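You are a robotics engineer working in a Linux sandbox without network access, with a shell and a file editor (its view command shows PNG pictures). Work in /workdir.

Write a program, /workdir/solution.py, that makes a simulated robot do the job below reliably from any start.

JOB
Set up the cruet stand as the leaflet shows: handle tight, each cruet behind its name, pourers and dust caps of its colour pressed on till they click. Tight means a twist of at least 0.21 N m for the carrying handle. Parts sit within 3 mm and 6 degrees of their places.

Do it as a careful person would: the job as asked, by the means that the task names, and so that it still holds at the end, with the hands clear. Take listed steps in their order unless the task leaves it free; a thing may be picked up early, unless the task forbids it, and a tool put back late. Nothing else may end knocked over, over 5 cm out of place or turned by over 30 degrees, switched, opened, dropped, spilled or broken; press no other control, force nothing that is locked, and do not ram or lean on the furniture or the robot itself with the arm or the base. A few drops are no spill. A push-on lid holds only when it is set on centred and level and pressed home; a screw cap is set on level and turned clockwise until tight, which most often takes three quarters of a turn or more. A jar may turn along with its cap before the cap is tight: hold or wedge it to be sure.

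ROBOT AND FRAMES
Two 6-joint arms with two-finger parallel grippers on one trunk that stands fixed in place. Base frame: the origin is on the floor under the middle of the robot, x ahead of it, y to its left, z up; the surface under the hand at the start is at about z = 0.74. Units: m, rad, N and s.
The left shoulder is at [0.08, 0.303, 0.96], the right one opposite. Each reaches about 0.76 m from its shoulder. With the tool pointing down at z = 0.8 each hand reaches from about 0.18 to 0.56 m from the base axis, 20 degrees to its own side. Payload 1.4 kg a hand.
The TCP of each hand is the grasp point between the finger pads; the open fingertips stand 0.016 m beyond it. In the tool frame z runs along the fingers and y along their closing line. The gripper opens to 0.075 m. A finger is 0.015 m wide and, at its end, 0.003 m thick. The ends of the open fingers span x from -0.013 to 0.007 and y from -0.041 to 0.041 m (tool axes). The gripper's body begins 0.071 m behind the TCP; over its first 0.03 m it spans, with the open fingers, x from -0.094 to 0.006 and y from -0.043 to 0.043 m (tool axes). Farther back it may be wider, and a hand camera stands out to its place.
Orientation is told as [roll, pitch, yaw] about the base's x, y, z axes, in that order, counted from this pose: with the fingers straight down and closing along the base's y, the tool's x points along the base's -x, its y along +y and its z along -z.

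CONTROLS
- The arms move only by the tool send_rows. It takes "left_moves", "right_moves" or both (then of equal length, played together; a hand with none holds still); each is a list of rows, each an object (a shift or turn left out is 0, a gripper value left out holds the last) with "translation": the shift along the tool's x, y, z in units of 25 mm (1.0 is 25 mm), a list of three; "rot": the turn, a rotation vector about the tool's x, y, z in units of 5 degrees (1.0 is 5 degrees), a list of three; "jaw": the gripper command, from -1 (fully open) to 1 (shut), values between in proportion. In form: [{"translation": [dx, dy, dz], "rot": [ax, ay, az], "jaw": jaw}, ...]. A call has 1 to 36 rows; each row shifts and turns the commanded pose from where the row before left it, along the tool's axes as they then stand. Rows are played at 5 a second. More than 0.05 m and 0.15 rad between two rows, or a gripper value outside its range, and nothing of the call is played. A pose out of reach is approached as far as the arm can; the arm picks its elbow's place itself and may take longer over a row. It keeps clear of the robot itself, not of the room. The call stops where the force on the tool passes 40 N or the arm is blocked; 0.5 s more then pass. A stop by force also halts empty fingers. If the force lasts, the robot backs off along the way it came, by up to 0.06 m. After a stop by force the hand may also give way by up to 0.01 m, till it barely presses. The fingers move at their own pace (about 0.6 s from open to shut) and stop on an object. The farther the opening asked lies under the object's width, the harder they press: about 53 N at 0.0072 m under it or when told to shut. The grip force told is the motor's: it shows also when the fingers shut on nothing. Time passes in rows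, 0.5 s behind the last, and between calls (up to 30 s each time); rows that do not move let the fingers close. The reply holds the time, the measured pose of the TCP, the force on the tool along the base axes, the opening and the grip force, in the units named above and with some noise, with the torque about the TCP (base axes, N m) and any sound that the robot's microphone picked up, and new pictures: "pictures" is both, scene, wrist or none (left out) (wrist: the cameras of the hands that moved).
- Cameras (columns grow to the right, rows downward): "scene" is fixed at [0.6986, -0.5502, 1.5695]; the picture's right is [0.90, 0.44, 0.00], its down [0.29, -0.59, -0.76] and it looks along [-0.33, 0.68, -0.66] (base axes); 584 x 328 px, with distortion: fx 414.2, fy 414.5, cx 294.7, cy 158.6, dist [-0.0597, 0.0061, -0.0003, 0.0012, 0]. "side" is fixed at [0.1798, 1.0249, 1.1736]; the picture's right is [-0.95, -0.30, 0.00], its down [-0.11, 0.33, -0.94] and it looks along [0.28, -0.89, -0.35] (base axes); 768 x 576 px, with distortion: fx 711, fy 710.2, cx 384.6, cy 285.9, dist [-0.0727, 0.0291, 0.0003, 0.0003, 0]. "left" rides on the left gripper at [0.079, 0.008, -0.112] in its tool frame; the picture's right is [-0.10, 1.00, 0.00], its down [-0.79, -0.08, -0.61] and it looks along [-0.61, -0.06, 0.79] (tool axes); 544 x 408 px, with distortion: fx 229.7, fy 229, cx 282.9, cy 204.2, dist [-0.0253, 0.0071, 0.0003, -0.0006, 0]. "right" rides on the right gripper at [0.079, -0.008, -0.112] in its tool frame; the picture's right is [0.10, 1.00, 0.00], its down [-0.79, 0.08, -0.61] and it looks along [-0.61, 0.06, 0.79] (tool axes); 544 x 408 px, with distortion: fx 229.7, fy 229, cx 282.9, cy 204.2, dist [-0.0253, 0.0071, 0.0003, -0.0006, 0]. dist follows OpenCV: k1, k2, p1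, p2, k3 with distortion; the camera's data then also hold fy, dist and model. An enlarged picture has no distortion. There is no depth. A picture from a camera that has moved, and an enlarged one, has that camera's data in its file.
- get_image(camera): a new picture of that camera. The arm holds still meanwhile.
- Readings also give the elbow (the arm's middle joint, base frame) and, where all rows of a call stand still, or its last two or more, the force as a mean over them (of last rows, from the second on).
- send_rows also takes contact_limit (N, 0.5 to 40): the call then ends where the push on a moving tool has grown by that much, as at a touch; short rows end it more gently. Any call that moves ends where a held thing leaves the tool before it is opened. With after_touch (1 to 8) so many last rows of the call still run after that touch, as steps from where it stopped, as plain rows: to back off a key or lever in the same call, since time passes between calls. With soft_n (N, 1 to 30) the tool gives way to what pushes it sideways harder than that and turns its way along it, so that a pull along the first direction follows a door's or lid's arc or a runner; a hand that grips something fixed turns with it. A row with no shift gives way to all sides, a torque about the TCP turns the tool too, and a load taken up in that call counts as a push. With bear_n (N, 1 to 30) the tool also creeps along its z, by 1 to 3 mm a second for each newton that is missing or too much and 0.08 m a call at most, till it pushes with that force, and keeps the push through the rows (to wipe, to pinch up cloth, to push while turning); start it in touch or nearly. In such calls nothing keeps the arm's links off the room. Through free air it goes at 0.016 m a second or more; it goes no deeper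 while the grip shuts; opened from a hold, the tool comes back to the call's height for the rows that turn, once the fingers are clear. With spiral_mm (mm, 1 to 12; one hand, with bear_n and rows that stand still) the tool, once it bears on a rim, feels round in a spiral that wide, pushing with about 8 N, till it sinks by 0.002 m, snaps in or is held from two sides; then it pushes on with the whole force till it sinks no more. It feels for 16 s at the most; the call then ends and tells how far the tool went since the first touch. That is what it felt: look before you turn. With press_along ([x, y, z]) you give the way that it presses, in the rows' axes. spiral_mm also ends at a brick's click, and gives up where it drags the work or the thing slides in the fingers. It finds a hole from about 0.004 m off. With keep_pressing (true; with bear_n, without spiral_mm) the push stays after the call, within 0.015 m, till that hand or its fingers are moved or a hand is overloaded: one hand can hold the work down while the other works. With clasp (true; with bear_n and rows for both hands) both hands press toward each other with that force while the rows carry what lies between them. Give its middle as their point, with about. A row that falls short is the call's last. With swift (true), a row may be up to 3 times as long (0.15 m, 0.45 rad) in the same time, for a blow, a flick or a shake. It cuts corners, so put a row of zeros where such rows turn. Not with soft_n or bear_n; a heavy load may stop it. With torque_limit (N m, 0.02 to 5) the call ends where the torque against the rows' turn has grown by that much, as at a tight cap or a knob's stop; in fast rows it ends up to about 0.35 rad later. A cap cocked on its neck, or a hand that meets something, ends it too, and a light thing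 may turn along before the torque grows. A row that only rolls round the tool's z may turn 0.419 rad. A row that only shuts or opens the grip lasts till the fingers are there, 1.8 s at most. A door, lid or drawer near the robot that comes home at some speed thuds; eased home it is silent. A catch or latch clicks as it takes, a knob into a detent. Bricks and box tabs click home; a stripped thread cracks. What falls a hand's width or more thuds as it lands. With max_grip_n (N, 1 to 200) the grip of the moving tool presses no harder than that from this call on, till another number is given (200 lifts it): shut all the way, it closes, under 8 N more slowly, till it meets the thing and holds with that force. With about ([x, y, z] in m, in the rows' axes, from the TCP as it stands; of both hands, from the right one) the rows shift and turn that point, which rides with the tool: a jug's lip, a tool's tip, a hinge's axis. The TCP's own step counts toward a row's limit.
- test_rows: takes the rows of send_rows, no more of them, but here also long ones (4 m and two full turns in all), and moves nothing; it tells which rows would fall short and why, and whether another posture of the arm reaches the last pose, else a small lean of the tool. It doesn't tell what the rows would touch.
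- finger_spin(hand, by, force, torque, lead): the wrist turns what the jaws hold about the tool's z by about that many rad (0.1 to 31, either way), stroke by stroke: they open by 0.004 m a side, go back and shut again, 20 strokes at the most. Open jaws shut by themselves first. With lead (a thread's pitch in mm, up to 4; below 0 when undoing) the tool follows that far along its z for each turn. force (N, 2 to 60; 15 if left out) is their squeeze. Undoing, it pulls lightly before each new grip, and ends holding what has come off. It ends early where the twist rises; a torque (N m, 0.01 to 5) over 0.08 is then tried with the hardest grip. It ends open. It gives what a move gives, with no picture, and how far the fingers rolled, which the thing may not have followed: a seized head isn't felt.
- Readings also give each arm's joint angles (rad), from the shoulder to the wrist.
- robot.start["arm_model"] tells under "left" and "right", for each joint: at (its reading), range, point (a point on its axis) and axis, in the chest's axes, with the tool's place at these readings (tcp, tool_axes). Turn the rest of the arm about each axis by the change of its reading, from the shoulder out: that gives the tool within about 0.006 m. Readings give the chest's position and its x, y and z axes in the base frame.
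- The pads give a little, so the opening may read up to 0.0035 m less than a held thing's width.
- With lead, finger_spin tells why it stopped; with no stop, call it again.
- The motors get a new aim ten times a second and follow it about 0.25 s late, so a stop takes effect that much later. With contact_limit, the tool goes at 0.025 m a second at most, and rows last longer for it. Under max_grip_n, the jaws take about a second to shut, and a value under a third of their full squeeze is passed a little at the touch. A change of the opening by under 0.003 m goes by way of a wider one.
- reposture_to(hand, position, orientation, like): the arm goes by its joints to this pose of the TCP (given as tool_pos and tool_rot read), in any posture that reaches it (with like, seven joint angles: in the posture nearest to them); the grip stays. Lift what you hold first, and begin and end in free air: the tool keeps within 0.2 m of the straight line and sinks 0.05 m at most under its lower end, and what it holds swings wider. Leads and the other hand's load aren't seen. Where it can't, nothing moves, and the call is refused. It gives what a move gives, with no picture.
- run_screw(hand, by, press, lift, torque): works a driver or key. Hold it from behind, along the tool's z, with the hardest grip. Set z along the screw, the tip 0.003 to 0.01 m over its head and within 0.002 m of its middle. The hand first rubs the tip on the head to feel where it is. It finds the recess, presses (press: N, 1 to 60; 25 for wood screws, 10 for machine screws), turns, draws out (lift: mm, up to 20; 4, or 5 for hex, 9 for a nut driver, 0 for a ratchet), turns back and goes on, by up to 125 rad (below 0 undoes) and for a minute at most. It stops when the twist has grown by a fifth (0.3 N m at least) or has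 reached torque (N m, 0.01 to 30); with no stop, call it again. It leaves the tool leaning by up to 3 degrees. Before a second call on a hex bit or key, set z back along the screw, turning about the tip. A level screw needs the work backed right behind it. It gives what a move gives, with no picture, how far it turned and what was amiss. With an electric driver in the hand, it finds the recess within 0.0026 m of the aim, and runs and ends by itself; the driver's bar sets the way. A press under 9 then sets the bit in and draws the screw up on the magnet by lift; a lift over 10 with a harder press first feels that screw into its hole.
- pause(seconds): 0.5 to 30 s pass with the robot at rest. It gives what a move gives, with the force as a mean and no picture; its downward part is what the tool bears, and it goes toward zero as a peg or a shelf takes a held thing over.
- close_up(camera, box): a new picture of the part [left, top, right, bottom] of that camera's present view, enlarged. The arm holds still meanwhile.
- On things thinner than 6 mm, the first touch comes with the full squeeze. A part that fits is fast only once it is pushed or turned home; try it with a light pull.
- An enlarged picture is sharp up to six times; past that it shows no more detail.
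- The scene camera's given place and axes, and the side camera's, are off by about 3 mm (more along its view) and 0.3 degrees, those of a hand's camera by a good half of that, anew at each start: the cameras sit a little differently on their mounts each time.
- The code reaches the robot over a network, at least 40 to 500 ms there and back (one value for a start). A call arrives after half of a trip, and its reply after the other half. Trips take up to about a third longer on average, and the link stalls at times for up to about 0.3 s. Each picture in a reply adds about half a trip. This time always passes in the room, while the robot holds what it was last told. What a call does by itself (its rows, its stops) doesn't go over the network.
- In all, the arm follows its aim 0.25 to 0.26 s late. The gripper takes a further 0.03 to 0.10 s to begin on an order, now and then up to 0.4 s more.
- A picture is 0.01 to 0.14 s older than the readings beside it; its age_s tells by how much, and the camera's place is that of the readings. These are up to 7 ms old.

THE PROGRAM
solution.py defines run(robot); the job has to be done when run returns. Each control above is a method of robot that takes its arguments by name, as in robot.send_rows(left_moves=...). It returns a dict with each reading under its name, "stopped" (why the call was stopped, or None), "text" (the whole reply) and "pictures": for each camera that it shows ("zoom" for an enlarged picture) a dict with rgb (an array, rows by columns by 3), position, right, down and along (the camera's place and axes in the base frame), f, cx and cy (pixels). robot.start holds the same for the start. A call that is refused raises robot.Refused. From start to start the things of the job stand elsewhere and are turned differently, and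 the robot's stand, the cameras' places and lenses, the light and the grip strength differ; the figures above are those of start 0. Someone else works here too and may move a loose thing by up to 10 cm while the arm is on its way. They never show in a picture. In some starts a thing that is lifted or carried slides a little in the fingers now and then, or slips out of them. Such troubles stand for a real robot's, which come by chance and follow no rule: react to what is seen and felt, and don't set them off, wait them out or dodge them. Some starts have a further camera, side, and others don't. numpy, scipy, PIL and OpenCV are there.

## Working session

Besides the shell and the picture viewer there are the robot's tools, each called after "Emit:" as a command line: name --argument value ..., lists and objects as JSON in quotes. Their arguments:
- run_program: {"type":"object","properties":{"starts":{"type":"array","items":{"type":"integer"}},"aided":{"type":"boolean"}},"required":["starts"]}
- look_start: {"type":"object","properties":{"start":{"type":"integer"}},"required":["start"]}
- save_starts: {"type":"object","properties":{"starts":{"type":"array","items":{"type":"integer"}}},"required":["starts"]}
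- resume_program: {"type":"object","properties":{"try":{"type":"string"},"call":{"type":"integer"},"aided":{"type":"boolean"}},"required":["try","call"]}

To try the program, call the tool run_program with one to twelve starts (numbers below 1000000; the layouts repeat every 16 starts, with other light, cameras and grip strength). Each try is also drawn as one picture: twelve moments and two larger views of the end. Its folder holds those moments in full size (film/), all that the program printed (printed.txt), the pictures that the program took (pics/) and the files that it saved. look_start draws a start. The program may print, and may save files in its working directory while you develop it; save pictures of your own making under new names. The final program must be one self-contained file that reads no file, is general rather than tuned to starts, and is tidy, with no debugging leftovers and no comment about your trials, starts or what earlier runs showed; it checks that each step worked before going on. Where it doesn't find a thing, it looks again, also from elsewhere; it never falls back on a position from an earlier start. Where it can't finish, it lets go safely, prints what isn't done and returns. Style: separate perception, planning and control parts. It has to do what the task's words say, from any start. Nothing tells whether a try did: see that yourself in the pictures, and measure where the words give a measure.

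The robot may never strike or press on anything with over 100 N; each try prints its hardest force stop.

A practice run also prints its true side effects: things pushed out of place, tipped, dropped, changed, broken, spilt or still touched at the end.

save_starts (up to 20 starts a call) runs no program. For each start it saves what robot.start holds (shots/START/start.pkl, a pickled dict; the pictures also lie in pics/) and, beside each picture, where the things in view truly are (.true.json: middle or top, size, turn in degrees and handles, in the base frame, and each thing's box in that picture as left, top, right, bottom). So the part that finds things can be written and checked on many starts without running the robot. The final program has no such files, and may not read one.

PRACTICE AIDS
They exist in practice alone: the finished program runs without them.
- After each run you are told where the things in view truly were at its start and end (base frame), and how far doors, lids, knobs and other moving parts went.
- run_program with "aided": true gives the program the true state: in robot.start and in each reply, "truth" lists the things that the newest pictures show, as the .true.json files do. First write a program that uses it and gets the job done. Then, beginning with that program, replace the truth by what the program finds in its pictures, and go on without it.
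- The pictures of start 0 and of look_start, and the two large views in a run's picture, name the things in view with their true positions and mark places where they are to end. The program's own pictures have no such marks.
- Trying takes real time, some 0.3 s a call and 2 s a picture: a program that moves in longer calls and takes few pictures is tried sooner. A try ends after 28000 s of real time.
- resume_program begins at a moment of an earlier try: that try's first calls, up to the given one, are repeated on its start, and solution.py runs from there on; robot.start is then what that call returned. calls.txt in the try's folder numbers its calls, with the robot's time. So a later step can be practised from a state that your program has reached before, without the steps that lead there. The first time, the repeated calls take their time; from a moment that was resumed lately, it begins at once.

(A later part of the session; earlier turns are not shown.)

Emit:
run_program --starts '[64,65,66,67,68,69,70,71,72,73,74,75]'

```text
start 64: the program ran to its end; ended at 854 s after 495 calls; force stops 0; side effects: none; picture: runs/018_start64/film.png
truly, at the start (base frame, m): marble base middle [0.461, 0.498, 0.787], turned 145.0 degrees; walnut guard middle [0.45, 0.211, 0.746], turned -122.0 degrees; oil cruet middle [0.56, 0.168, 0.804], turned -105.0 degrees; vinegar cruet middle [0.463, 0.348, 0.804], turned -157.0 degrees; carrying handle middle [0.502, -0.039, 0.806], turned -124.0 degrees; green pourer middle [0.535, 0.011, 0.783], turned -124.0 degrees; green dust cap middle [0.381, -0.004, 0.751], turned -64.0 degrees; red pourer middle [0.568, 0.06, 0.783], turned -124.0 degrees; red dust cap middle [0.301, -0.086, 0.751], turned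 -112.0 degrees; peg block middle [0.534, 0.01, 0.754], turned -124.0 degrees
truly, at the end (base frame, m): marble base middle [0.461, 0.498, 0.787], turned 145.0 degrees; walnut guard middle [0.456, 0.49, 0.816], turned 145.0 degrees; oil cruet middle [0.495, 0.464, 0.82], turned -10.0 degrees; vinegar cruet middle [0.416, 0.517, 0.82], turned 170.0 degrees; carrying handle middle [0.456, 0.49, 0.882], turned -18.0 degrees; green pourer middle [0.495, 0.464, 0.899], turned -28.0 degrees; green dust cap middle [0.495, 0.464, 0.927], turned -58.0 degrees; red pourer middle [0.416, 0.517, 0.899], turned -161.0 degrees; red dust cap middle [0.416, 0.517, 0.927], turned 23.0 degrees; long dark slat middle [0.325, -0.448, 0.749], turned -90.0 degrees; green name slat middle [0.38, -0.448, 0.749], turned -90.0 degrees; long dark slat middle [0.435, -0.448, 0.749], turned -90.0 degrees; long dark slat middle [0.49, -0.448, 0.749], turned -90.0 degrees; long pale slat middle [0.545, -0.448, 0.749], turned -90.0 degrees; peg block middle [0.533, 0.01, 0.754], turned -124.0 degrees
green cruet: the green cruet is not on its seat
The cruet stand is set up.

start 65: the program ran to its end; ended at 731 s after 520 calls; force stops 0; side effects: none; picture: runs/018_start65/film.png
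truly, at the start (base frame, m): marble base middle [0.399, 0.166, 0.787], turned 47.0 degrees; walnut guard middle [0.376, -0.017, 0.746], turned -168.0 degrees; oil cruet middle [0.557, 0.09, 0.804], turned -79.0 degrees; vinegar cruet middle [0.569, 0.206, 0.804], turned -50.0 degrees; carrying handle middle [0.507, -0.267, 0.806], turned -115.0 degrees; green pourer middle [0.533, -0.212, 0.783], turned -115.0 degrees; green dust cap middle [0.42, -0.142, 0.751], turned -15.0 degrees; red pourer middle [0.557, -0.16, 0.783], turned -115.0 degrees; red dust cap middle [0.386, -0.222, 0.751], turned -103.0 degrees; long dark slat middle [0.325, -0.548, 0.749], turned -90.0 degrees; green name slat middle [0.38, -0.548, 0.749], turned -90.0 degrees; long dark slat middle [0.435, -0.548, 0.749], turned -90.0 degrees; long dark slat middle [0.49, -0.548, 0.749], turned -90.0 degrees; long pale slat middle [0.545, -0.548, 0.749], turned -90.0 degrees; floor board middle [0.325, -0.773, 0.747], turned -90.0 degrees; floor board middle [0.387, -0.773, 0.747], turned -90.0 degrees
truly, at the end (base frame, m): marble base middle [0.398, 0.167, 0.787], turned 47.0 degrees; walnut guard middle [0.392, 0.173, 0.816], turned -133.0 degrees; oil cruet middle [0.359, 0.138, 0.82], turned -33.0 degrees; vinegar cruet middle [0.424, 0.206, 0.82], turned -172.0 degrees; carrying handle middle [0.392, 0.173, 0.882], turned -50.0 degrees; green pourer middle [0.359, 0.138, 0.899], turned -68.0 degrees; green dust cap middle [0.359, 0.138, 0.927], turned 13.0 degrees; red pourer middle [0.424, 0.206, 0.899], turned -127.0 degrees; red dust cap middle [0.424, 0.206, 0.927], turned -105.0 degrees; peg block middle [0.529, -0.214, 0.754], turned -115.0 degrees; long dark slat middle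 [0.325, -0.548, 0.749], turned -90.0 degrees; green name slat middle [0.38, -0.548, 0.749], turned -90.0 degrees; long dark slat middle [0.435, -0.548, 0.749], turned -90.0 degrees
The cruet stand is set up.

start 66: the program ran to its end; ended at 916 s after 485 calls; force stops 0; side effects: none; picture: runs/018_start66/film.png
truly, at the start (base frame, m): marble base middle [0.4, 0.064, 0.787], turned -90.0 degrees; walnut guard middle [0.28, 0.22, 0.746], turned -173.0 degrees; oil cruet middle [0.478, 0.227, 0.804], turned -35.0 degrees; vinegar cruet middle [0.289, 0.3, 0.804], turned 173.0 degrees; carrying handle middle [0.451, -0.207, 0.806], turned -93.0 degrees; green pourer middle [0.455, -0.148, 0.783], turned -93.0 degrees; green dust cap middle [0.306, 0.008, 0.751], turned -60.0 degrees; red pourer middle [0.458, -0.09, 0.783], turned -93.0 degrees; red dust cap middle [0.303, -0.106, 0.751], turned -87.0 degrees; peg block middle [0.454, -0.15, 0.754], turned -93.0 degrees; leaflet middle [0.643, 0.117, 0.873], turned -93.0 degrees; green name slat middle [0.33, -0.498, 0.749], turned -90.0 degrees; long dark slat middle [0.275, -0.498, 0.749], turned -90.0 degrees; long dark slat middle [0.385, -0.498, 0.749], turned -90.0 degrees; long dark slat middle [0.44, -0.498, 0.749], turned -90.0 degrees
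truly, at the end (base frame, m): marble base middle [0.4, 0.064, 0.787], turned -90.0 degrees; walnut guard middle [0.409, 0.065, 0.816], turned 89.0 degrees; oil cruet middle [0.409, 0.112, 0.82], turned -126.0 degrees; vinegar cruet middle [0.409, 0.018, 0.82], turned 161.0 degrees; carrying handle middle [0.409, 0.064, 0.882], turned -14.0 degrees; green pourer middle [0.409, 0.112, 0.899], turned -123.0 degrees; green dust cap middle [0.409, 0.112, 0.927], turned 52.0 degrees; red pourer middle [0.409, 0.018, 0.899], turned -6.0 degrees; red dust cap middle [0.409, 0.018, 0.927], turned -78.0 degrees; peg block middle [0.453, -0.148, 0.754], turned -93.0 degrees; long dark slat middle [0.275, -0.498, 0.749], turned -90.0 degrees; green name slat middle [0.33, -0.498, 0.749], turned -90.0 degrees; long dark slat middle [0.385, -0.498, 0.749], turned -90.0 degrees; long dark slat middle [0.44, -0.498, 0.749], turned -90.0 degrees; leaflet middle [0.643, 0.117, 0.873], turned -93.0 degrees; long pale slat middle [0.495, -0.498, 0.749], turned -90.0 degrees
The cruet stand is set up.

start 67: the program ran to its end; ended at 1130 s after 1019 calls; force stops 0; side effects: none; picture: runs/018_start67/film.png
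truly, at the start (base frame, m): marble base middle [0.492, 0.035, 0.787], turned 84.0 degrees; walnut guard middle [0.367, 0.075, 0.746], turned 75.0 degrees; oil cruet middle [0.658, 0.215, 0.804], turned 160.0 degrees; vinegar cruet middle [0.567, 0.243, 0.804], turned -116.0 degrees; carrying handle middle [0.529, -0.28, 0.806], turned -101.0 degrees; green pourer middle [0.54, -0.221, 0.783], turned -101.0 degrees; green dust cap middle [0.432, -0.083, 0.751], turned -87.0 degrees; red pourer middle [0.55, -0.164, 0.783], turned -101.0 degrees; red dust cap middle [0.345, -0.215, 0.751], turned -130.0 degrees; long dark slat middle [0.325, -0.548, 0.749], turned -90.0 degrees; green name slat middle [0.38, -0.548, 0.749], turned -90.0 degrees; long dark slat middle [0.435, -0.548, 0.749], turned -90.0 degrees; long dark slat middle [0.49, -0.548, 0.749], turned -90.0 degrees; floor board middle [0.325, -0.773, 0.747], turned -90.0 degrees; long pale slat middle [0.545, -0.548, 0.749], turned -90.0 degrees; floor board middle [0.387, -0.773, 0.747], turned -90.0 degrees
truly, at the end (base frame, m): marble base middle [0.491, 0.035, 0.787], turned 83.0 degrees; walnut guard middle [0.482, 0.036, 0.816], turned 83.0 degrees; oil cruet middle [0.477, -0.011, 0.82], turned -176.0 degrees; vinegar cruet middle [0.489, 0.083, 0.82], turned 159.0 degrees; carrying handle middle [0.483, 0.036, 0.882], turned -42.0 degrees; green pourer middle [0.477, -0.011, 0.899], turned -27.0 degrees; green dust cap middle [0.477, -0.011, 0.927], turned -93.0 degrees; red pourer middle [0.489, 0.083, 0.899], turned -145.0 degrees; red dust cap middle [0.345, -0.215, 0.751], turned -130.0 degrees; peg block middle [0.538, -0.223, 0.754], turned -101.0 degrees; long dark slat middle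 [0.325, -0.548, 0.749], turned -90.0 degrees; green name slat middle [0.38, -0.548, 0.749], turned -90.0 degrees; long dark slat middle [0.435, -0.548, 0.749], turned -90.0 degrees
red cap: something has been moved
red cap: something has been moved
red cap: something has been moved
red cap: something has been moved
red cap: something has been moved
red cap: something has been moved
red cap: something has been moved
red cap: something has been moved
red cap: something has been moved
red cap: something has been moved
red cap: something has been moved
red cap: something has been moved
red cap: something has been moved
red cap: something has been moved
red cap: something has been moved
red cap: something has been moved
red cap: something has been moved
red cap: something has been moved
red cap: something has been moved
red cap: something has been moved
red cap: something has been moved
red cap: something has been moved
red cap: something has been moved
red cap: something has been moved
red cap: something has been moved
red cap: something has been moved
red cap: something has been moved
red cap: something has been moved
red cap: something has been moved
red cap: something has been moved
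red cap: something has been moved
red cap: something has been moved
red cap: something has been moved
red cap: something has been moved
red cap: something has been moved
red cap: something has been moved
Not done: red cap.

start 68: the program ran to its end; ended at 775 s after 449 calls; force stops 0; side effects: none; picture: runs/018_start68/film.png
truly, at the start (base frame, m): marble base middle [0.269, 0.062, 0.787], turned 169.0 degrees; walnut guard middle [0.238, -0.159, 0.746], turned 65.0 degrees; oil cruet middle [0.436, 0.039, 0.804], turned -7.0 degrees; vinegar cruet middle [0.43, 0.157, 0.804], turned -85.0 degrees; carrying handle middle [0.42, -0.293, 0.806], turned -109.0 degrees; green pourer middle [0.439, -0.236, 0.783], turned -109.0 degrees; green dust cap middle [0.338, -0.06, 0.751], turned -118.0 degrees; red pourer middle [0.458, -0.181, 0.783], turned -109.0 degrees; red dust cap middle [0.329, -0.225, 0.751], turned -121.0 degrees; peg block middle [0.438, -0.238, 0.754], turned -109.0 degrees; leaflet middle [0.611, 0.14, 0.873], turned -87.0 degrees; long dark slat middle [0.335, -0.548, 0.749], turned -90.0 degrees; green name slat middle [0.28, -0.548, 0.749], turned -90.0 degrees; long dark slat middle [0.39, -0.548, 0.749], turned -90.0 degrees; long dark slat middle [0.225, -0.548, 0.749], turned -90.0 degrees; long pale slat middle [0.445, -0.548, 0.749], turned -90.0 degrees
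truly, at the end (base frame, m): marble base middle [0.269, 0.062, 0.787], turned 170.0 degrees; walnut guard middle [0.268, 0.053, 0.816], turned -11.0 degrees; oil cruet middle [0.314, 0.045, 0.82], turned -37.0 degrees; vinegar cruet middle [0.221, 0.061, 0.82], turned -96.0 degrees; carrying handle middle [0.268, 0.053, 0.882], turned -7.0 degrees; green pourer middle [0.314, 0.045, 0.899], turned -80.0 degrees; green dust cap middle [0.314, 0.045, 0.927], turned -119.0 degrees; red pourer middle [0.221, 0.061, 0.899], turned -120.0 degrees; red dust cap middle [0.221, 0.061, 0.927], turned -81.0 degrees; peg block middle [0.437, -0.238, 0.754], turned -110.0 degrees; leaflet middle [0.611, 0.14, 0.873], turned -87.0 degrees; green name slat middle [0.28, -0.548, 0.749], turned -90.0 degrees; long dark slat middle [0.335, -0.548, 0.749], turned -90.0 degrees; long dark slat middle [0.225, -0.548, 0.749], turned -90.0 degrees; long dark slat middle [0.39, -0.548, 0.749], turned -90.0 degrees; long pale slat middle [0.445, -0.548, 0.749], turned -90.0 degrees
The cruet stand is set up.

start 69: the program ran to its end; ended at 821 s after 430 calls; force stops 0; side effects: none; picture: runs/018_start69/film.png
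truly, at the start (base frame, m): marble base middle [0.406, -0.073, 0.787], turned 91.0 degrees; walnut guard middle [0.42, 0.242, 0.746], turned -66.0 degrees; oil cruet middle [0.544, 0.213, 0.804], turned 168.0 degrees; vinegar cruet middle [0.538, 0.334, 0.804], turned 160.0 degrees; carrying handle middle [0.579, -0.288, 0.806], turned -80.0 degrees; green pourer middle [0.569, -0.229, 0.783], turned -80.0 degrees; green dust cap middle [0.482, -0.156, 0.751], turned 79.0 degrees; red pourer middle [0.559, -0.172, 0.783], turned -80.0 degrees; red dust cap middle [0.547, -0.078, 0.751], turned 128.0 degrees; long dark slat middle [0.375, -0.548, 0.749], turned -90.0 degrees; green name slat middle [0.43, -0.548, 0.749], turned -90.0 degrees; long dark slat middle [0.485, -0.548, 0.749], turned -90.0 degrees; long dark slat middle [0.54, -0.548, 0.749], turned -90.0 degrees; floor board middle [0.375, -0.773, 0.747], turned -90.0 degrees; floor board middle [0.437, -0.773, 0.747], turned -90.0 degrees; long pale slat middle [0.595, -0.548, 0.749], turned -90.0 degrees
truly, at the end (base frame, m): marble base middle [0.405, -0.072, 0.787], turned 90.0 degrees; walnut guard middle [0.396, -0.072, 0.816], turned -90.0 degrees; oil cruet middle [0.396, -0.119, 0.82], turned -163.0 degrees; vinegar cruet middle [0.395, -0.025, 0.82], turned 71.0 degrees; carrying handle middle [0.396, -0.073, 0.882], turned 1.0 degrees; green pourer middle [0.396, -0.119, 0.899], turned 22.0 degrees; green dust cap middle [0.396, -0.119, 0.927], turned 92.0 degrees; red pourer middle [0.395, -0.025, 0.899], turned 30.0 degrees; red dust cap middle [0.395, -0.025, 0.927], turned 108.0 degrees; peg block middle [0.567, -0.231, 0.754], turned -80.0 degrees; long dark slat middle [0.375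, -0.548, 0.749], turned -90.0 degrees; green name slat middle [0.43, -0.548, 0.749], turned -90.0 degrees
The cruet stand is set up.

start 70: the program ran to its end; ended at 939 s after 514 calls; force stops 0; side effects: none; picture: runs/018_start70/film.png
truly, at the start (base frame, m): marble base middle [0.407, 0.118, 0.787], turned -84.0 degrees; walnut guard middle [0.275, 0.264, 0.746], turned -86.0 degrees; oil cruet middle [0.464, 0.301, 0.804], turned -49.0 degrees; vinegar cruet middle [0.402, 0.39, 0.804], turned -53.0 degrees; carrying handle middle [0.431, -0.182, 0.806], turned -108.0 degrees; green pourer middle [0.45, -0.125, 0.783], turned -108.0 degrees; green dust cap middle [0.264, -0.051, 0.751], turned -60.0 degrees; red pourer middle [0.467, -0.07, 0.783], turned -108.0 degrees; red dust cap middle [0.233, 0.001, 0.751], turned -67.0 degrees; green name slat middle [0.28, -0.448, 0.749], turned -90.0 degrees; long dark slat middle [0.335, -0.448, 0.749], turned -90.0 degrees; long dark slat middle [0.225, -0.448, 0.749], turned -90.0 degrees; long dark slat middle [0.39, -0.448, 0.749], turned -90.0 degrees; long pale slat middle [0.445, -0.448, 0.749], turned -90.0 degrees; long dark slat middle [0.5, -0.448, 0.749], turned -90.0 degrees; leaflet middle [0.619, 0.13, 0.873], turned -90.0 degrees
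truly, at the end (base frame, m): marble base middle [0.407, 0.118, 0.787], turned -84.0 degrees; walnut guard middle [0.416, 0.118, 0.816], turned 96.0 degrees; oil cruet middle [0.412, 0.165, 0.82], turned -132.0 degrees; vinegar cruet middle [0.421, 0.071, 0.82], turned -72.0 degrees; carrying handle middle [0.416, 0.119, 0.882], turned -14.0 degrees; green pourer middle [0.412, 0.165, 0.899], turned -160.0 degrees; green dust cap middle [0.412, 0.165, 0.927], turned 88.0 degrees; red pourer middle [0.421, 0.071, 0.899], turned -20.0 degrees; red dust cap middle [0.421, 0.071, 0.927], turned -10.0 degrees; peg block middle [0.448, -0.125, 0.754], turned -108.0 degrees; green name slat middle [0.28, -0.448, 0.749], turned -90.0 degrees; long dark slat middle [0.335, -0.448, 0.749], turned -90.0 degrees; long dark slat middle [0.225, -0.448, 0.749], turned -90.0 degrees; long dark slat middle [0.39, -0.448, 0.749], turned -90.0 degrees; long pale slat middle [0.445, -0.448, 0.749], turned -90.0 degrees; leaflet middle [0.619, 0.13, 0.873], turned -90.0 degrees
guard: the guard is not where it was
guard: the guard has been put down anew
The cruet stand is set up.

start 71: the program ran to its end; ended at 668 s after 463 calls; force stops 0; side effects: none; picture: runs/018_start71/film.png
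truly, at the start (base frame, m): marble base middle [0.442, 0.072, 0.787], turned -18.0 degrees; walnut guard middle [0.283, 0.021, 0.746], turned 99.0 degrees; oil cruet middle [0.474, 0.234, 0.804], turned -123.0 degrees; vinegar cruet middle [0.55, 0.295, 0.804], turned 109.0 degrees; carrying handle middle [0.465, -0.195, 0.806], turned -105.0 degrees; green pourer middle [0.481, -0.137, 0.783], turned -105.0 degrees; green dust cap middle [0.355, -0.086, 0.751], turned -81.0 degrees; red pourer middle [0.496, -0.081, 0.783], turned -105.0 degrees; red dust cap middle [0.308, -0.164, 0.751], turned -129.0 degrees; peg block middle [0.48, -0.139, 0.754], turned -105.0 degrees; leaflet middle [0.677, 0.035, 0.873], turned -88.0 degrees; long dark slat middle [0.275, -0.498, 0.749], turned -90.0 degrees; green name slat middle [0.33, -0.498, 0.749], turned -90.0 degrees; long dark slat middle [0.385, -0.498, 0.749], turned -90.0 degrees; long dark slat middle [0.44, -0.498, 0.749], turned -90.0 degrees
truly, at the end (base frame, m): marble base middle [0.442, 0.073, 0.787], turned -18.0 degrees; walnut guard middle [0.445, 0.081, 0.816], turned 162.0 degrees; oil cruet middle [0.401, 0.096, 0.82], turned -140.0 degrees; vinegar cruet middle [0.489, 0.066, 0.82], turned 88.0 degrees; carrying handle middle [0.445, 0.081, 0.882], turned -43.0 degrees; green pourer middle [0.401, 0.096, 0.899], turned -63.0 degrees; green dust cap middle [0.401, 0.096, 0.927], turned -166.0 degrees; red pourer middle [0.489, 0.066, 0.899], turned -15.0 degrees; red dust cap middle [0.489, 0.066, 0.927], turned -49.0 degrees; peg block middle [0.48, -0.139, 0.754], turned -105.0 degrees; long dark slat middle [0.275, -0.498, 0.749], turned -90.0 degrees; green name slat middle [0.33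, -0.498, 0.749], turned -90.0 degrees; long dark slat middle [0.385, -0.498, 0.749], turned -90.0 degrees; long dark slat middle [0.44, -0.498, 0.749], turned -90.0 degrees; long pale slat middle [0.495, -0.498, 0.749], turned -90.0 degrees
The cruet stand is set up.

start 72: the program ran to its end; ended at 724 s after 431 calls; force stops 0; side effects: none; picture: runs/018_start72/film.png
truly, at the start (base frame, m): marble base middle [0.299, 0.046, 0.787], turned -82.0 degrees; walnut guard middle [0.286, 0.307, 0.746], turned -69.0 degrees; oil cruet middle [0.439, 0.262, 0.804], turned -167.0 degrees; vinegar cruet middle [0.512, 0.377, 0.804], turned -122.0 degrees; carrying handle middle [0.44, -0.114, 0.806], turned -91.0 degrees; green pourer middle [0.441, -0.054, 0.783], turned -91.0 degrees; green dust cap middle [0.33, -0.089, 0.751], turned -168.0 degrees; red pourer middle [0.442, 0.004, 0.783], turned -91.0 degrees; red dust cap middle [0.291, -0.149, 0.751], turned 104.0 degrees; peg block middle [0.441, -0.056, 0.754], turned -91.0 degrees; leaflet middle [0.6, 0.07, 0.873], turned -93.0 degrees; green name slat middle [0.28, -0.498, 0.749], turned -90.0 degrees; long dark slat middle [0.335, -0.498, 0.749], turned -90.0 degrees; long dark slat middle [0.225, -0.498, 0.749], turned -90.0 degrees; long dark slat middle [0.39, -0.498, 0.749], turned -90.0 degrees; long pale slat middle [0.445, -0.498, 0.749], turned -90.0 degrees
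truly, at the end (base frame, m): marble base middle [0.299, 0.046, 0.787], turned -82.0 degrees; walnut guard middle [0.307, 0.047, 0.816], turned -82.0 degrees; oil cruet middle [0.301, 0.094, 0.82], turned 110.0 degrees; vinegar cruet middle [0.314, 0.001, 0.82], turned 135.0 degrees; carrying handle middle [0.308, 0.047, 0.882], turned 5.0 degrees; green pourer middle [0.301, 0.094, 0.899], turned -175.0 degrees; green dust cap middle [0.301, 0.094, 0.927], turned -92.0 degrees; red pourer middle [0.314, 0.001, 0.899], turned -25.0 degrees; red dust cap middle [0.314, 0.001, 0.927], turned 139.0 degrees; peg block middle [0.441, -0.055, 0.754], turned -91.0 degrees; green name slat middle [0.28, -0.498, 0.749], turned -90.0 degrees; long dark slat middle [0.335, -0.498, 0.749], turned -90.0 degrees; leaflet middle [0.6, 0.07, 0.873], turned -93.0 degrees; long dark slat middle [0.225, -0.498, 0.749], turned -90.0 degrees; long dark slat middle [0.39, -0.498, 0.749], turned -90.0 degrees; long pale slat middle [0.445, -0.498, 0.749], turned -90.0 degrees
The cruet stand is set up.

start 73: the program ran to its end; ended at 757 s after 518 calls; force stops 0; side effects: none; picture: runs/018_start73/film.png
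truly, at the start (base frame, m): marble base middle [0.441, 0.074, 0.787], turned 120.0 degrees; walnut guard middle [0.299, 0.177, 0.746], turned 80.0 degrees; oil cruet middle [0.413, 0.256, 0.804], turned -18.0 degrees; vinegar cruet middle [0.402, 0.401, 0.804], turned -148.0 degrees; carrying handle middle [0.455, -0.212, 0.806], turned -85.0 degrees; green pourer middle [0.45, -0.152, 0.783], turned -85.0 degrees; green dust cap middle [0.337, -0.068, 0.751], turned -100.0 degrees; red pourer middle [0.445, -0.095, 0.783], turned -85.0 degrees; red dust cap middle [0.233, -0.058, 0.751], turned -29.0 degrees; peg block middle [0.45, -0.154, 0.754], turned -85.0 degrees; green name slat middle [0.33, -0.498, 0.749], turned -90.0 degrees; long dark slat middle [0.275, -0.498, 0.749], turned -90.0 degrees; long dark slat middle [0.385, -0.498, 0.749], turned -90.0 degrees; long dark slat middle [0.44, -0.498, 0.749], turned -90.0 degrees; leaflet middle [0.66, 0.149, 0.873], turned -95.0 degrees
truly, at the end (base frame, m): marble base middle [0.441, 0.074, 0.787], turned 120.0 degrees; walnut guard middle [0.433, 0.069, 0.816], turned 120.0 degrees; oil cruet middle [0.455, 0.029, 0.82], turned 26.0 degrees; vinegar cruet middle [0.41, 0.111, 0.82], turned 152.0 degrees; carrying handle middle [0.433, 0.069, 0.882], turned -17.0 degrees; green pourer middle [0.455, 0.029, 0.899], turned 14.0 degrees; green dust cap middle [0.455, 0.029, 0.927], turned -132.0 degrees; red pourer middle [0.41, 0.111, 0.899], turned -154.0 degrees; red dust cap middle [0.41, 0.111, 0.927], turned 102.0 degrees; peg block middle [0.449, -0.154, 0.754], turned -85.0 degrees; long dark slat middle [0.275, -0.498, 0.749], turned -90.0 degrees; green name slat middle [0.33, -0.498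, 0.749], turned -90.0 degrees; long dark slat middle [0.385, -0.498, 0.749], turned -90.0 degrees; long dark slat middle [0.44, -0.498, 0.749], turned -90.0 degrees; leaflet middle [0.66, 0.149, 0.873], turned -95.0 degrees; long pale slat middle [0.495, -0.498, 0.749], turned -90.0 degrees
guard: the guard is not where it was
The cruet stand is set up.

start 74: the program ran to its end; ended at 761 s after 498 calls; force stops 0; side effects: none; picture: runs/018_start74/film.png
truly, at the start (base frame, m): marble base middle [0.462, 0.058, 0.787], turned 131.0 degrees; walnut guard middle [0.297, 0.221, 0.746], turned -89.0 degrees; oil cruet middle [0.424, 0.249, 0.804], turned -30.0 degrees; vinegar cruet middle [0.548, 0.351, 0.804], turned 78.0 degrees; carrying handle middle [0.441, -0.233, 0.806], turned -89.0 degrees; green pourer middle [0.439, -0.173, 0.783], turned -89.0 degrees; green dust cap middle [0.298, -0.045, 0.751], turned -43.0 degrees; red pourer middle [0.438, -0.115, 0.783], turned -89.0 degrees; red dust cap middle [0.497, -0.136, 0.751], turned -1.0 degrees; long dark slat middle [0.275, -0.498, 0.749], turned -90.0 degrees; green name slat middle [0.33, -0.498, 0.749], turned -90.0 degrees; long dark slat middle [0.385, -0.498, 0.749], turned -90.0 degrees; long dark slat middle [0.44, -0.498, 0.749], turned -90.0 degrees; long pale slat middle [0.495, -0.498, 0.749], turned -90.0 degrees; floor board middle [0.275, -0.723, 0.747], turned -90.0 degrees; floor board middle [0.337, -0.723, 0.747], turned -90.0 degrees
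truly, at the end (base frame, m): marble base middle [0.462, 0.058, 0.787], turned 131.0 degrees; walnut guard middle [0.455, 0.052, 0.816], turned -49.0 degrees; oil cruet middle [0.485, 0.016, 0.82], turned 18.0 degrees; vinegar cruet middle [0.423, 0.087, 0.82], turned 29.0 degrees; carrying handle middle [0.455, 0.052, 0.882], turned -25.0 degrees; green pourer middle [0.485, 0.016, 0.899], turned 2.0 degrees; green dust cap middle [0.485, 0.016, 0.927], turned 19.0 degrees; red pourer middle [0.423, 0.087, 0.899], turned -88.0 degrees; red dust cap middle [0.423, 0.087, 0.927], turned 40.0 degrees; peg block middle [0.438, -0.174, 0.754], turned -88.0 degrees; long dark slat middle [0.275, -0.498, 0.749], turned -90.0 degrees; green name slat middle [0.33, -0.498, 0.749], turned -90.0 degrees; long dark slat middle [0.385, -0.498, 0.749], turned -90.0 degrees; long dark slat middle [0.44, -0.498, 0.749], turned -90.0 degrees; long pale slat middle [0.495, -0.498, 0.749], turned -90.0 degrees
The cruet stand is set up.

start 75: the program ran to its end; ended at 770 s after 547 calls; force stops 0; side effects: none; picture: runs/018_start75/film.png
truly, at the start (base frame, m): marble base middle [0.468, 0.048, 0.787], turned 91.0 degrees; walnut guard middle [0.285, 0.141, 0.746], turned -67.0 degrees; oil cruet middle [0.377, 0.278, 0.804], turned -112.0 degrees; vinegar cruet middle [0.305, 0.415, 0.804], turned -133.0 degrees; carrying handle middle [0.454, -0.244, 0.806], turned -86.0 degrees; green pourer middle [0.449, -0.185, 0.783], turned -86.0 degrees; green dust cap middle [0.305, -0.069, 0.751], turned -125.0 degrees; red pourer middle [0.445, -0.127, 0.783], turned -86.0 degrees; red dust cap middle [0.369, -0.024, 0.751], turned -139.0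 degrees; peg block middle [0.449, -0.187, 0.754], turned -86.0 degrees; leaflet middle [0.662, -0.018, 0.873], turned -93.0 degrees
truly, at the end (base frame, m): marble base middle [0.467, 0.048, 0.787], turned 91.0 degrees; walnut guard middle [0.458, 0.048, 0.816], turned -87.0 degrees; oil cruet middle [0.46, 0.001, 0.82], turned -102.0 degrees; vinegar cruet middle [0.457, 0.095, 0.82], turned 65.0 degrees; carrying handle middle [0.458, 0.048, 0.882], turned -15.0 degrees; green pourer middle [0.46, 0.001, 0.899], turned 6.0 degrees; green dust cap middle [0.46, 0.001, 0.927], turned -61.0 degrees; red pourer middle [0.457, 0.095, 0.899], turned -116.0 degrees; red dust cap middle [0.457, 0.095, 0.927], turned -33.0 degrees; peg block middle [0.448, -0.186, 0.754], turned -86.0 degrees; long dark slat middle [0.275, -0.498, 0.749], turned -90.0 degrees; green name slat middle [0.33, -0.498, 0.749], turned -90.0 degrees; long dark slat middle [0.385, -0.498, 0.749], turned -90.0 degrees; long dark slat middle [0.44, -0.498, 0.749], turned -90.0 degrees; long pale slat middle [0.495, -0.498, 0.749], turned -90.0 degrees
green cap: the green cap is not where it was
The cruet stand is set up.
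```

```bash
cd /workdir; cat src/l_scout.py; cat src/h_world.py
```

```text
# ======================================================================================
# The job: getting about and looking round
# ======================================================================================

# Places high over the near edge of the table to look from: reach, turn toward the middle, tilt.
STATIONS = [(0.24, 0.3, 0.25), (0.3, 0.7, 0.15), (0.3, -0.2, 0.4), (0.2, 0.0, 0.2)]


class Scout:
    """Moves the hands about without touching anything, and finds things with them."""

    def __init__(self, world):
        self.world, self.rng, self.surveyed = world, np.random.default_rng(0), False

    def room(self, hand):
        return Room(hand, self.world.others(hand.load), hand.opening, hand.load, [hand.other.tool.pose])

    def travel(self, hand, goal):
        route = None if goal is None else plan_route(self.room(hand), hand.tool.pose, goal, self.rng)
        if route is None:
            raise Setback('the %s hand has no free way' % hand.name)
        for corner in route:
            hand.move(corner)

    def try_travel(self, hand, goal):
        """A journey that is worth making but that the job can do without."""
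        route = None if goal is None else plan_route(self.room(hand), hand.tool.pose, goal, self.rng)
        for corner in route if route is not None and span(hand, hand.tool.pose, goal) > 0.01 else ():
            hand.move(corner)

    def make_way(self, hand, working_poses):
        self.try_travel(hand, plan_retreat(hand, working_poses))

    def go_to_stations(self, station):
        reach, inward, tilt = station
        for hand in self.world.hands:
            azimuth = -np.sign(hand.root.position[1]) * inward
            position = hand.root.position + rot_z(azimuth) @ (reach, 0, 0.06)
            if hand.load is None:
                self.try_travel(hand, pose_of(position, tool_rotation(azimuth, tilt)))

    def find_base(self):
        """Finds the base in whichever camera shows it best; gives the views, placed relative to it."""
        world, base = self.world, self.world.base
        for station in STATIONS:
            self.go_to_stations(station)
            views = [world.wide_view(eye) for eye in world.eyes]
            found = {view: search([Evidence(view, [])], base.kind, base.kind.rests['standing'])[0] for view in views}
            for view in sorted(views, key=lambda view: -found[view][0]):
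                if found[view][0] > GOOD_SCORE and base.lost:
                    base.put(None, found[view][1], spread((30, 30, 0.1), (0.05, 0.05, 5)))
                    base.lost = world.fit(view, view.eye.camera, [base]).get(base, 0) < GOOD_FIT
            if not base.lost:
                break
        else:
            raise Setback('the base is nowhere to be seen')
        views = [view for view in views
                 if found[view][0] > GOOD_SCORE and world.sees(view.eye, base) or view.eye not in world.hands]
        return {view: inverse(base.pose) @ view.eye.camera.pose for view in views}

    def survey(self):
        """Finds everything on the table, and meanwhile learns from the base how each arm truly stands."""
        world, base = self.world, self.world.base
        for hand in world.hands:
            fingers = carry(hand.tool.pose, [[0, y, z] for y in (-0.05, 0.05) for z in (-0.03, 0.02)])
            world.fit(world.enlarged_view(hand, hand.tool, fingers), hand.camera, [hand.tool])
        views = self.find_base()

        def find(names):
            for view, on_base in views.items():
                view.pose = base.pose @ on_base
            for name in names:
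                world.find(world.parts[name], list(views))

        find(['leaflet', 'other leaflet'])
        for hand in world.hands:
            self.make_way(hand.other, [pose_of(base.position + UP * 0.22, tool_rotation(0, 0))])
            tried, measured = [hand.camera.position], sum(view.eye is hand for view in views)
            while measured < 3 and len(tried) < 6:
                self.try_travel(hand, plan_view(hand, base, world.others(), tried))
                tried.append(hand.camera.position)
                if world.sees(hand, base):
                    views[world.wide_view(hand)] = inverse(base.pose) @ hand.camera.pose
                    measured += 1
        find(['leaflet', 'other leaflet', 'rack', *ORDER])
        world.table = np.array([part.position for part in world.others() if part is not world.parts['other leaflet']])
        self.surveyed = True
        self.look_round(fresh=False)

    def notice_moves(self, eyes):
        """Looks whether the loose things are still in their places; tells whether any is not."""
        world = self.world
        views = [world.wide_view(eye) for eye in eyes]
        loose = [part for part in world.others() if part.parent is None and not part.is_leaflet]
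        moved = [part for part in loose if world.has_moved(part, views)]
        for part in moved:
            part.lost = True
        return bool(moved)

    def search_for_lost(self):
        """Searches fresh views for all that is lost; gives the things that were only glimpsed."""
        world = self.world
        views = [world.wide_view(eye) for eye in world.eyes]
        return [part for part in world.missing() if world.find_again(part, views) and part.lost]

    def look_closer(self, part):
        for hand in self.world.hands:
            if hand.load is None:
                self.try_travel(hand, plan_view(hand, part, self.world.others(), [hand.camera.position]))

    def look_round(self, fresh=True):
        """Searches for all that is lost: from where the cameras are, then from one station after another."""
        if fresh:
            self.notice_moves(self.world.eyes)
        for station in [None, *STATIONS]:
            if not self.world.missing():
                return
            if station is not None:
                self.go_to_stations(station)
            for part in self.search_for_lost():
                if part.lost:
                    self.look_closer(part)
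                    self.search_for_lost()


# ======================================================================================
# Perception: what is known of the table
# ======================================================================================

GOOD_FIT, GOOD_SCORE, GOOD_TRUST, EXPECTED = 0.4, 0.25, 0.5, 0.35
ON_TABLE, FALLEN, ASKEW = spread((4, 4, 0.1), (0.1, 0.1, 3)), spread((4, 4, 1.5), 5), spread(4, 8)

Guess = namedtuple('Guess', 'score pose host doubt')


class Part(Frame):
    """A thing on the table. It is lost until a picture has shown it; fast: clicked on or screwed tight."""

    def __init__(self, belief, name):
        self.name, self.kind, self.lost, self.fast = name, KINDS[name], True, False
        self.is_leaflet, self.origin, self.width, self.failed_grasps = 'leaflet' in name, None, None, []
        super().__init__(belief, None, np.eye(4), ON_TABLE, self.kind.shape)

    @property
    def skin(self):
        return carry(self.pose, self.shape.skin)

    @property
    def grip(self):
        """How it is held, while it is."""
        return Grip(inverse(self.local), self.width)

    def put(self, parent, pose, covariance):
        self.attach(parent, pose if parent is None else inverse(parent.pose) @ pose, covariance)
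        self.lost = False

    def lies_under(self, part, pose):
        """Whether the middle of a part at that pose is over this thing."""
        middle = carry(inverse(self.pose) @ pose, part.shape.middle)
        return np.all((middle > self.shape.low)[:2] & (middle < self.shape.high)[:2])

    def rides_on(self, frame):
        return self.parent is frame or isinstance(self.parent, Part) and self.parent.rides_on(frame)


class World:
    """The parts and their seats, and the eyes that measure them: the fixed cameras and the hands."""

    def __init__(self, belief, hands, fixed_eyes):
        self.belief, self.hands, self.eyes = belief, hands, fixed_eyes + hands
        self.parts = {name: Part(belief, name) for name in KINDS}
        self.base, self.seats, self.table = self.parts['base'], plan_seats(self.parts), None
        self.trunk = Frame(belief, None, np.eye(4), spread(0, 0), TRUNK)

    @property
    def robot_parts(self):
        return [self.trunk, *(hand.tool for hand in self.hands)]

    def others(self, *parts):
        return [other for other in self.parts.values() if other not in parts and not other.lost]

    def missing(self):
        return [part for part in self.parts.values() if part.lost and not part.is_leaflet]

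    def fit(self, view, camera, bodies):
        """Fits the bodies in a view, leaving out those that don't fit; gives the quality of each that shows."""
        scenery, qualities = [*self.others(), *self.robot_parts], {}
        while bodies:
            saved = self.belief.save()
            found = fit_view(self.belief, view, camera, bodies, scenery)
            qualities.update(found)
            if min(found.values(), default=1) >= GOOD_FIT:
                break
            self.belief.restore(saved)
            bodies = [body for body in found if found[body] > min(found.values())]
        view.pose = camera.pose
        return qualities

    def enlarged_view(self, eye, body, points):
        middle = points.mean(axis=0)
        doubt = np.sqrt(np.trace(self.belief.doubt(body, eye.camera, middle)))
        return eye.picture(points, 6 + 1.5 * doubt * eye.lens.f / norm(middle - eye.camera.position))

    def sees(self, eye, part):
        """Measures a part in an enlarged picture; tells whether it is there."""
        return self.fit(self.enlarged_view(eye, part, part.skin), eye.camera, [part]).get(part, 0) >= GOOD_FIT

    def track(self, eyes, bodies, points):
        """Measures bodies that may have shifted, in each eye's enlarged picture of the points.

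        Tells for each whether it fits in any picture; None if it shows in none."""
        seen = dict.fromkeys(bodies)
        for body in bodies:
            held = any(body is hand.load for hand in self.hands)
            body.loosen(spread(0.5, 0.6) if held else spread(*body.kind.play))
        for eye in eyes:
            view, before = self.enlarged_view(eye, bodies[0], points), self.belief.save()
            found = self.fit(view, eye.camera, bodies)
            strays = [body for body in found if found[body] < GOOD_FIT and not seen[body]]
            if strays:
                after = self.belief.save()
                self.belief.restore(before)
                for body in strays:
                    body.loosen(spread((5, 5, 0), (0, 0, 4)) if body.parent is None else spread(4, 6))
                again = self.fit(view, eye.camera, bodies)
                caught = any(again.get(body, 0) >= GOOD_FIT for body in strays)
                if caught and sum(again.values()) > sum(found.values()) + 0.15:
                    found = again
                else:
                    self.belief.restore(after)
            seen.update({body: bool(seen[body]) or quality >= GOOD_FIT for body, quality in found.items()})
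        return seen

    def wide_view(self, eye):
        """A whole picture, with the depth at which the arms block it."""
        view = eye.picture()
        pixels = view.coarse_pixels(4)
        blind = np.minimum(cast_rays(view, pixels, placed(self.robot_parts))[0], 9)
        for hand in self.hands:
            balls = arm_balls(hand, hand.tool.pose[None])[0]
            for ball, radius, depth in zip(balls, BALL_RADII, carry(inverse(view.pose), balls)[:, 2]):
                if hand is not eye and depth > radius:
                    covered = norm(pixels - view.project(ball)) < view.f * radius / depth
                    blind[covered] = np.minimum(blind[covered], depth)
        view.eye, view.blind = eye, view.enlarged(cv2.erode(blind, np.ones((3, 3))))
        return view

    def evidence_on(self, part, views):
        """The views' evidence for a part among all else that is known, and what rides on the part."""
        riders = [other for other in self.others() if other.rides_on(part)]
        known = placed(self.others(part, *riders))
        evidences = [Evidence(view, known) for view in views]
        return evidences, [(rider.shape, inverse(part.pose) @ rider.pose) for rider in riders]

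    def has_moved(self, part, views):
        """Whether the views show bare table in the part's place, or show the part beside it."""
        evidences, _ = self.evidence_on(part, views)
        shifts = grid((-20, -20), (20, 20), 1) * 0.006
        scores = sum(evidence.scores([(part.shape, part.pose)], shifts) for evidence in evidences)
        here = scores[norm(shifts) < 0.009].max()
        return here < -0.2 or scores.max() > max(here, 0) + GOOD_SCORE

    def sightings(self, part, evidences, riders, way, support=None):
        """Scores and poses for a part that rests in a given way, on the table or on a support."""
        rest, area = part.kind.rests[way], SEARCH_AREA
        if support is not None:
            area = support.position[:2] + [[-0.09], [0.09]]
            rest = rest if way == 'in the rack' else raised(rest, carry(support.pose, support.kind.mark)[2] - TABLE_Z)
        found = search(evidences, part.kind, rest, area, riders)
        return [(score, pose) for score, pose in found
                if score > GOOD_SCORE and (support is None or support.lies_under(part, pose))]

    def rests_for(self, part, fallen):
        """The ways in which a part may rest, each with its support or None for the table."""
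        rack = self.parts['rack']
        supports = [self.parts[name] for name in ('base', 'guard', 'rack') if fallen and part in self.seats]
        for way in part.kind.rests:
            if way == 'in the rack':
                yield from [(way, rack)] * (not rack.lost)
            elif way != 'lying' or fallen:
                yield way, None
                yield from ((way, support) for support in supports if support is not part and not support.lost)

    def find(self, part, views):
        """Searches the views for a thing as it stands at the outset."""
        evidences, riders = self.evidence_on(part, views)
        for rest in self.rests_for(part, fallen=False):
            for _, pose in self.sightings(part, evidences, riders, *rest):
                return part.put(None, pose, ON_TABLE)

    def guesses(self, part, evidences, riders):
        """Where a thing may be: where it was last, on its seat, at rest elsewhere, or leaning on something."""
        score = lambda pose: sum(evidence.scores([(part.shape, pose)], np.zeros((1, 3)))[0] for evidence in evidences)
        yield Guess(score(part.pose) + EXPECTED, part.pose, part.parent, FALLEN)
        seat, supports = self.seats.get(part), placed(self.others(part, self.parts['other leaflet']))
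        if seat is not None and not seat.host.lost:
            pose = max((raised(seat.pose, height) for height in np.arange(0, seat.depth + 0.003, 0.003)), key=score)
            yield Guess(score(pose) + EXPECTED, pose, seat.host, FALLEN)
        for rest in self.rests_for(part, fallen=True):
            for plainness, pose in self.sightings(part, evidences, riders, *rest):
                yield Guess(plainness, pose, None, ON_TABLE if lean_of(pose) < 0.5 else FALLEN)
                if lean_of(pose) > 0.5:
                    yield Guess(plainness, turned_about(carry(pose, part.shape.middle), np.pi, pose), None, FALLEN)
        for place in traces(evidences, part.kind, supports) if seat is not None and supports else ():
            for plainness, pose in search_askew(evidences, part.kind, place)[:3]:
                yield Guess(plainness, pose, None, ASKEW)

    def find_again(self, part, views):
        """Searches fresh views for a lost thing and measures it in enlarged ones. Tells whether it was at least
        glimpsed; it is then left with that pose."""
        evidences, riders = self.evidence_on(part, views)
        guesses = best_first(guess for guess in self.guesses(part, evidences, riders) if guess.score > GOOD_SCORE)
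        glimpses = []
        while guesses and len(glimpses) < 4:
            middles = np.array([carry(guess.pose, part.shape.middle) for guess in guesses])
            near = norm(middles - middles[0]) < part.shape.radius
            rivals, guesses = list(compress(guesses, near)), list(compress(guesses, ~near))
            skin = carry(rivals[0].pose, part.shape.skin)
            open_views = [evidence.view for evidence in evidences if evidence.lookup(skin)[2].mean() > 0.3]
            open_views.sort(key=lambda view: view.pixel_size(middles[0]))
            glimpses.append(self.examine(part, rivals, [view.eye for view in open_views]))
            if not part.lost:
                return True
        for trust, pose in best_first(glimpses):
            if trust > 0:
                part.attach(None, pose, FALLEN)
                return True
        return False

    def examine(self, part, rivals, eyes):
        """Fits rival guesses in the eyes' enlarged pictures and gives the best one's trust and pose.
        If the trust is high enough, the part is taken to be there."""
        points = np.vstack([carry(guess.pose, part.shape.skin) for guess in rivals])
        views = {eye: eye.picture(points, 12) for eye in eyes}
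        outcomes, before = [], (part.parent, self.belief.save())
        for guess in rivals:
            part.put(guess.host, guess.pose, guess.doubt)
            qualities = [quality for eye in eyes for quality in self.fit(views[eye], eye.camera, [part]).values()]
            trust = sum(qualities) - len(qualities) * (0.43 if guess.doubt is ASKEW else 0.35)
            outcomes.append((trust, part.pose, (guess.host, self.belief.save())))
            self.belief.restore(before[1])
        trust, pose, after = best_first(outcomes)[0]
        part.lost = trust < GOOD_TRUST
        part.parent, state = before if part.lost else after
        self.belief.restore(state)
        return trust, pose
```

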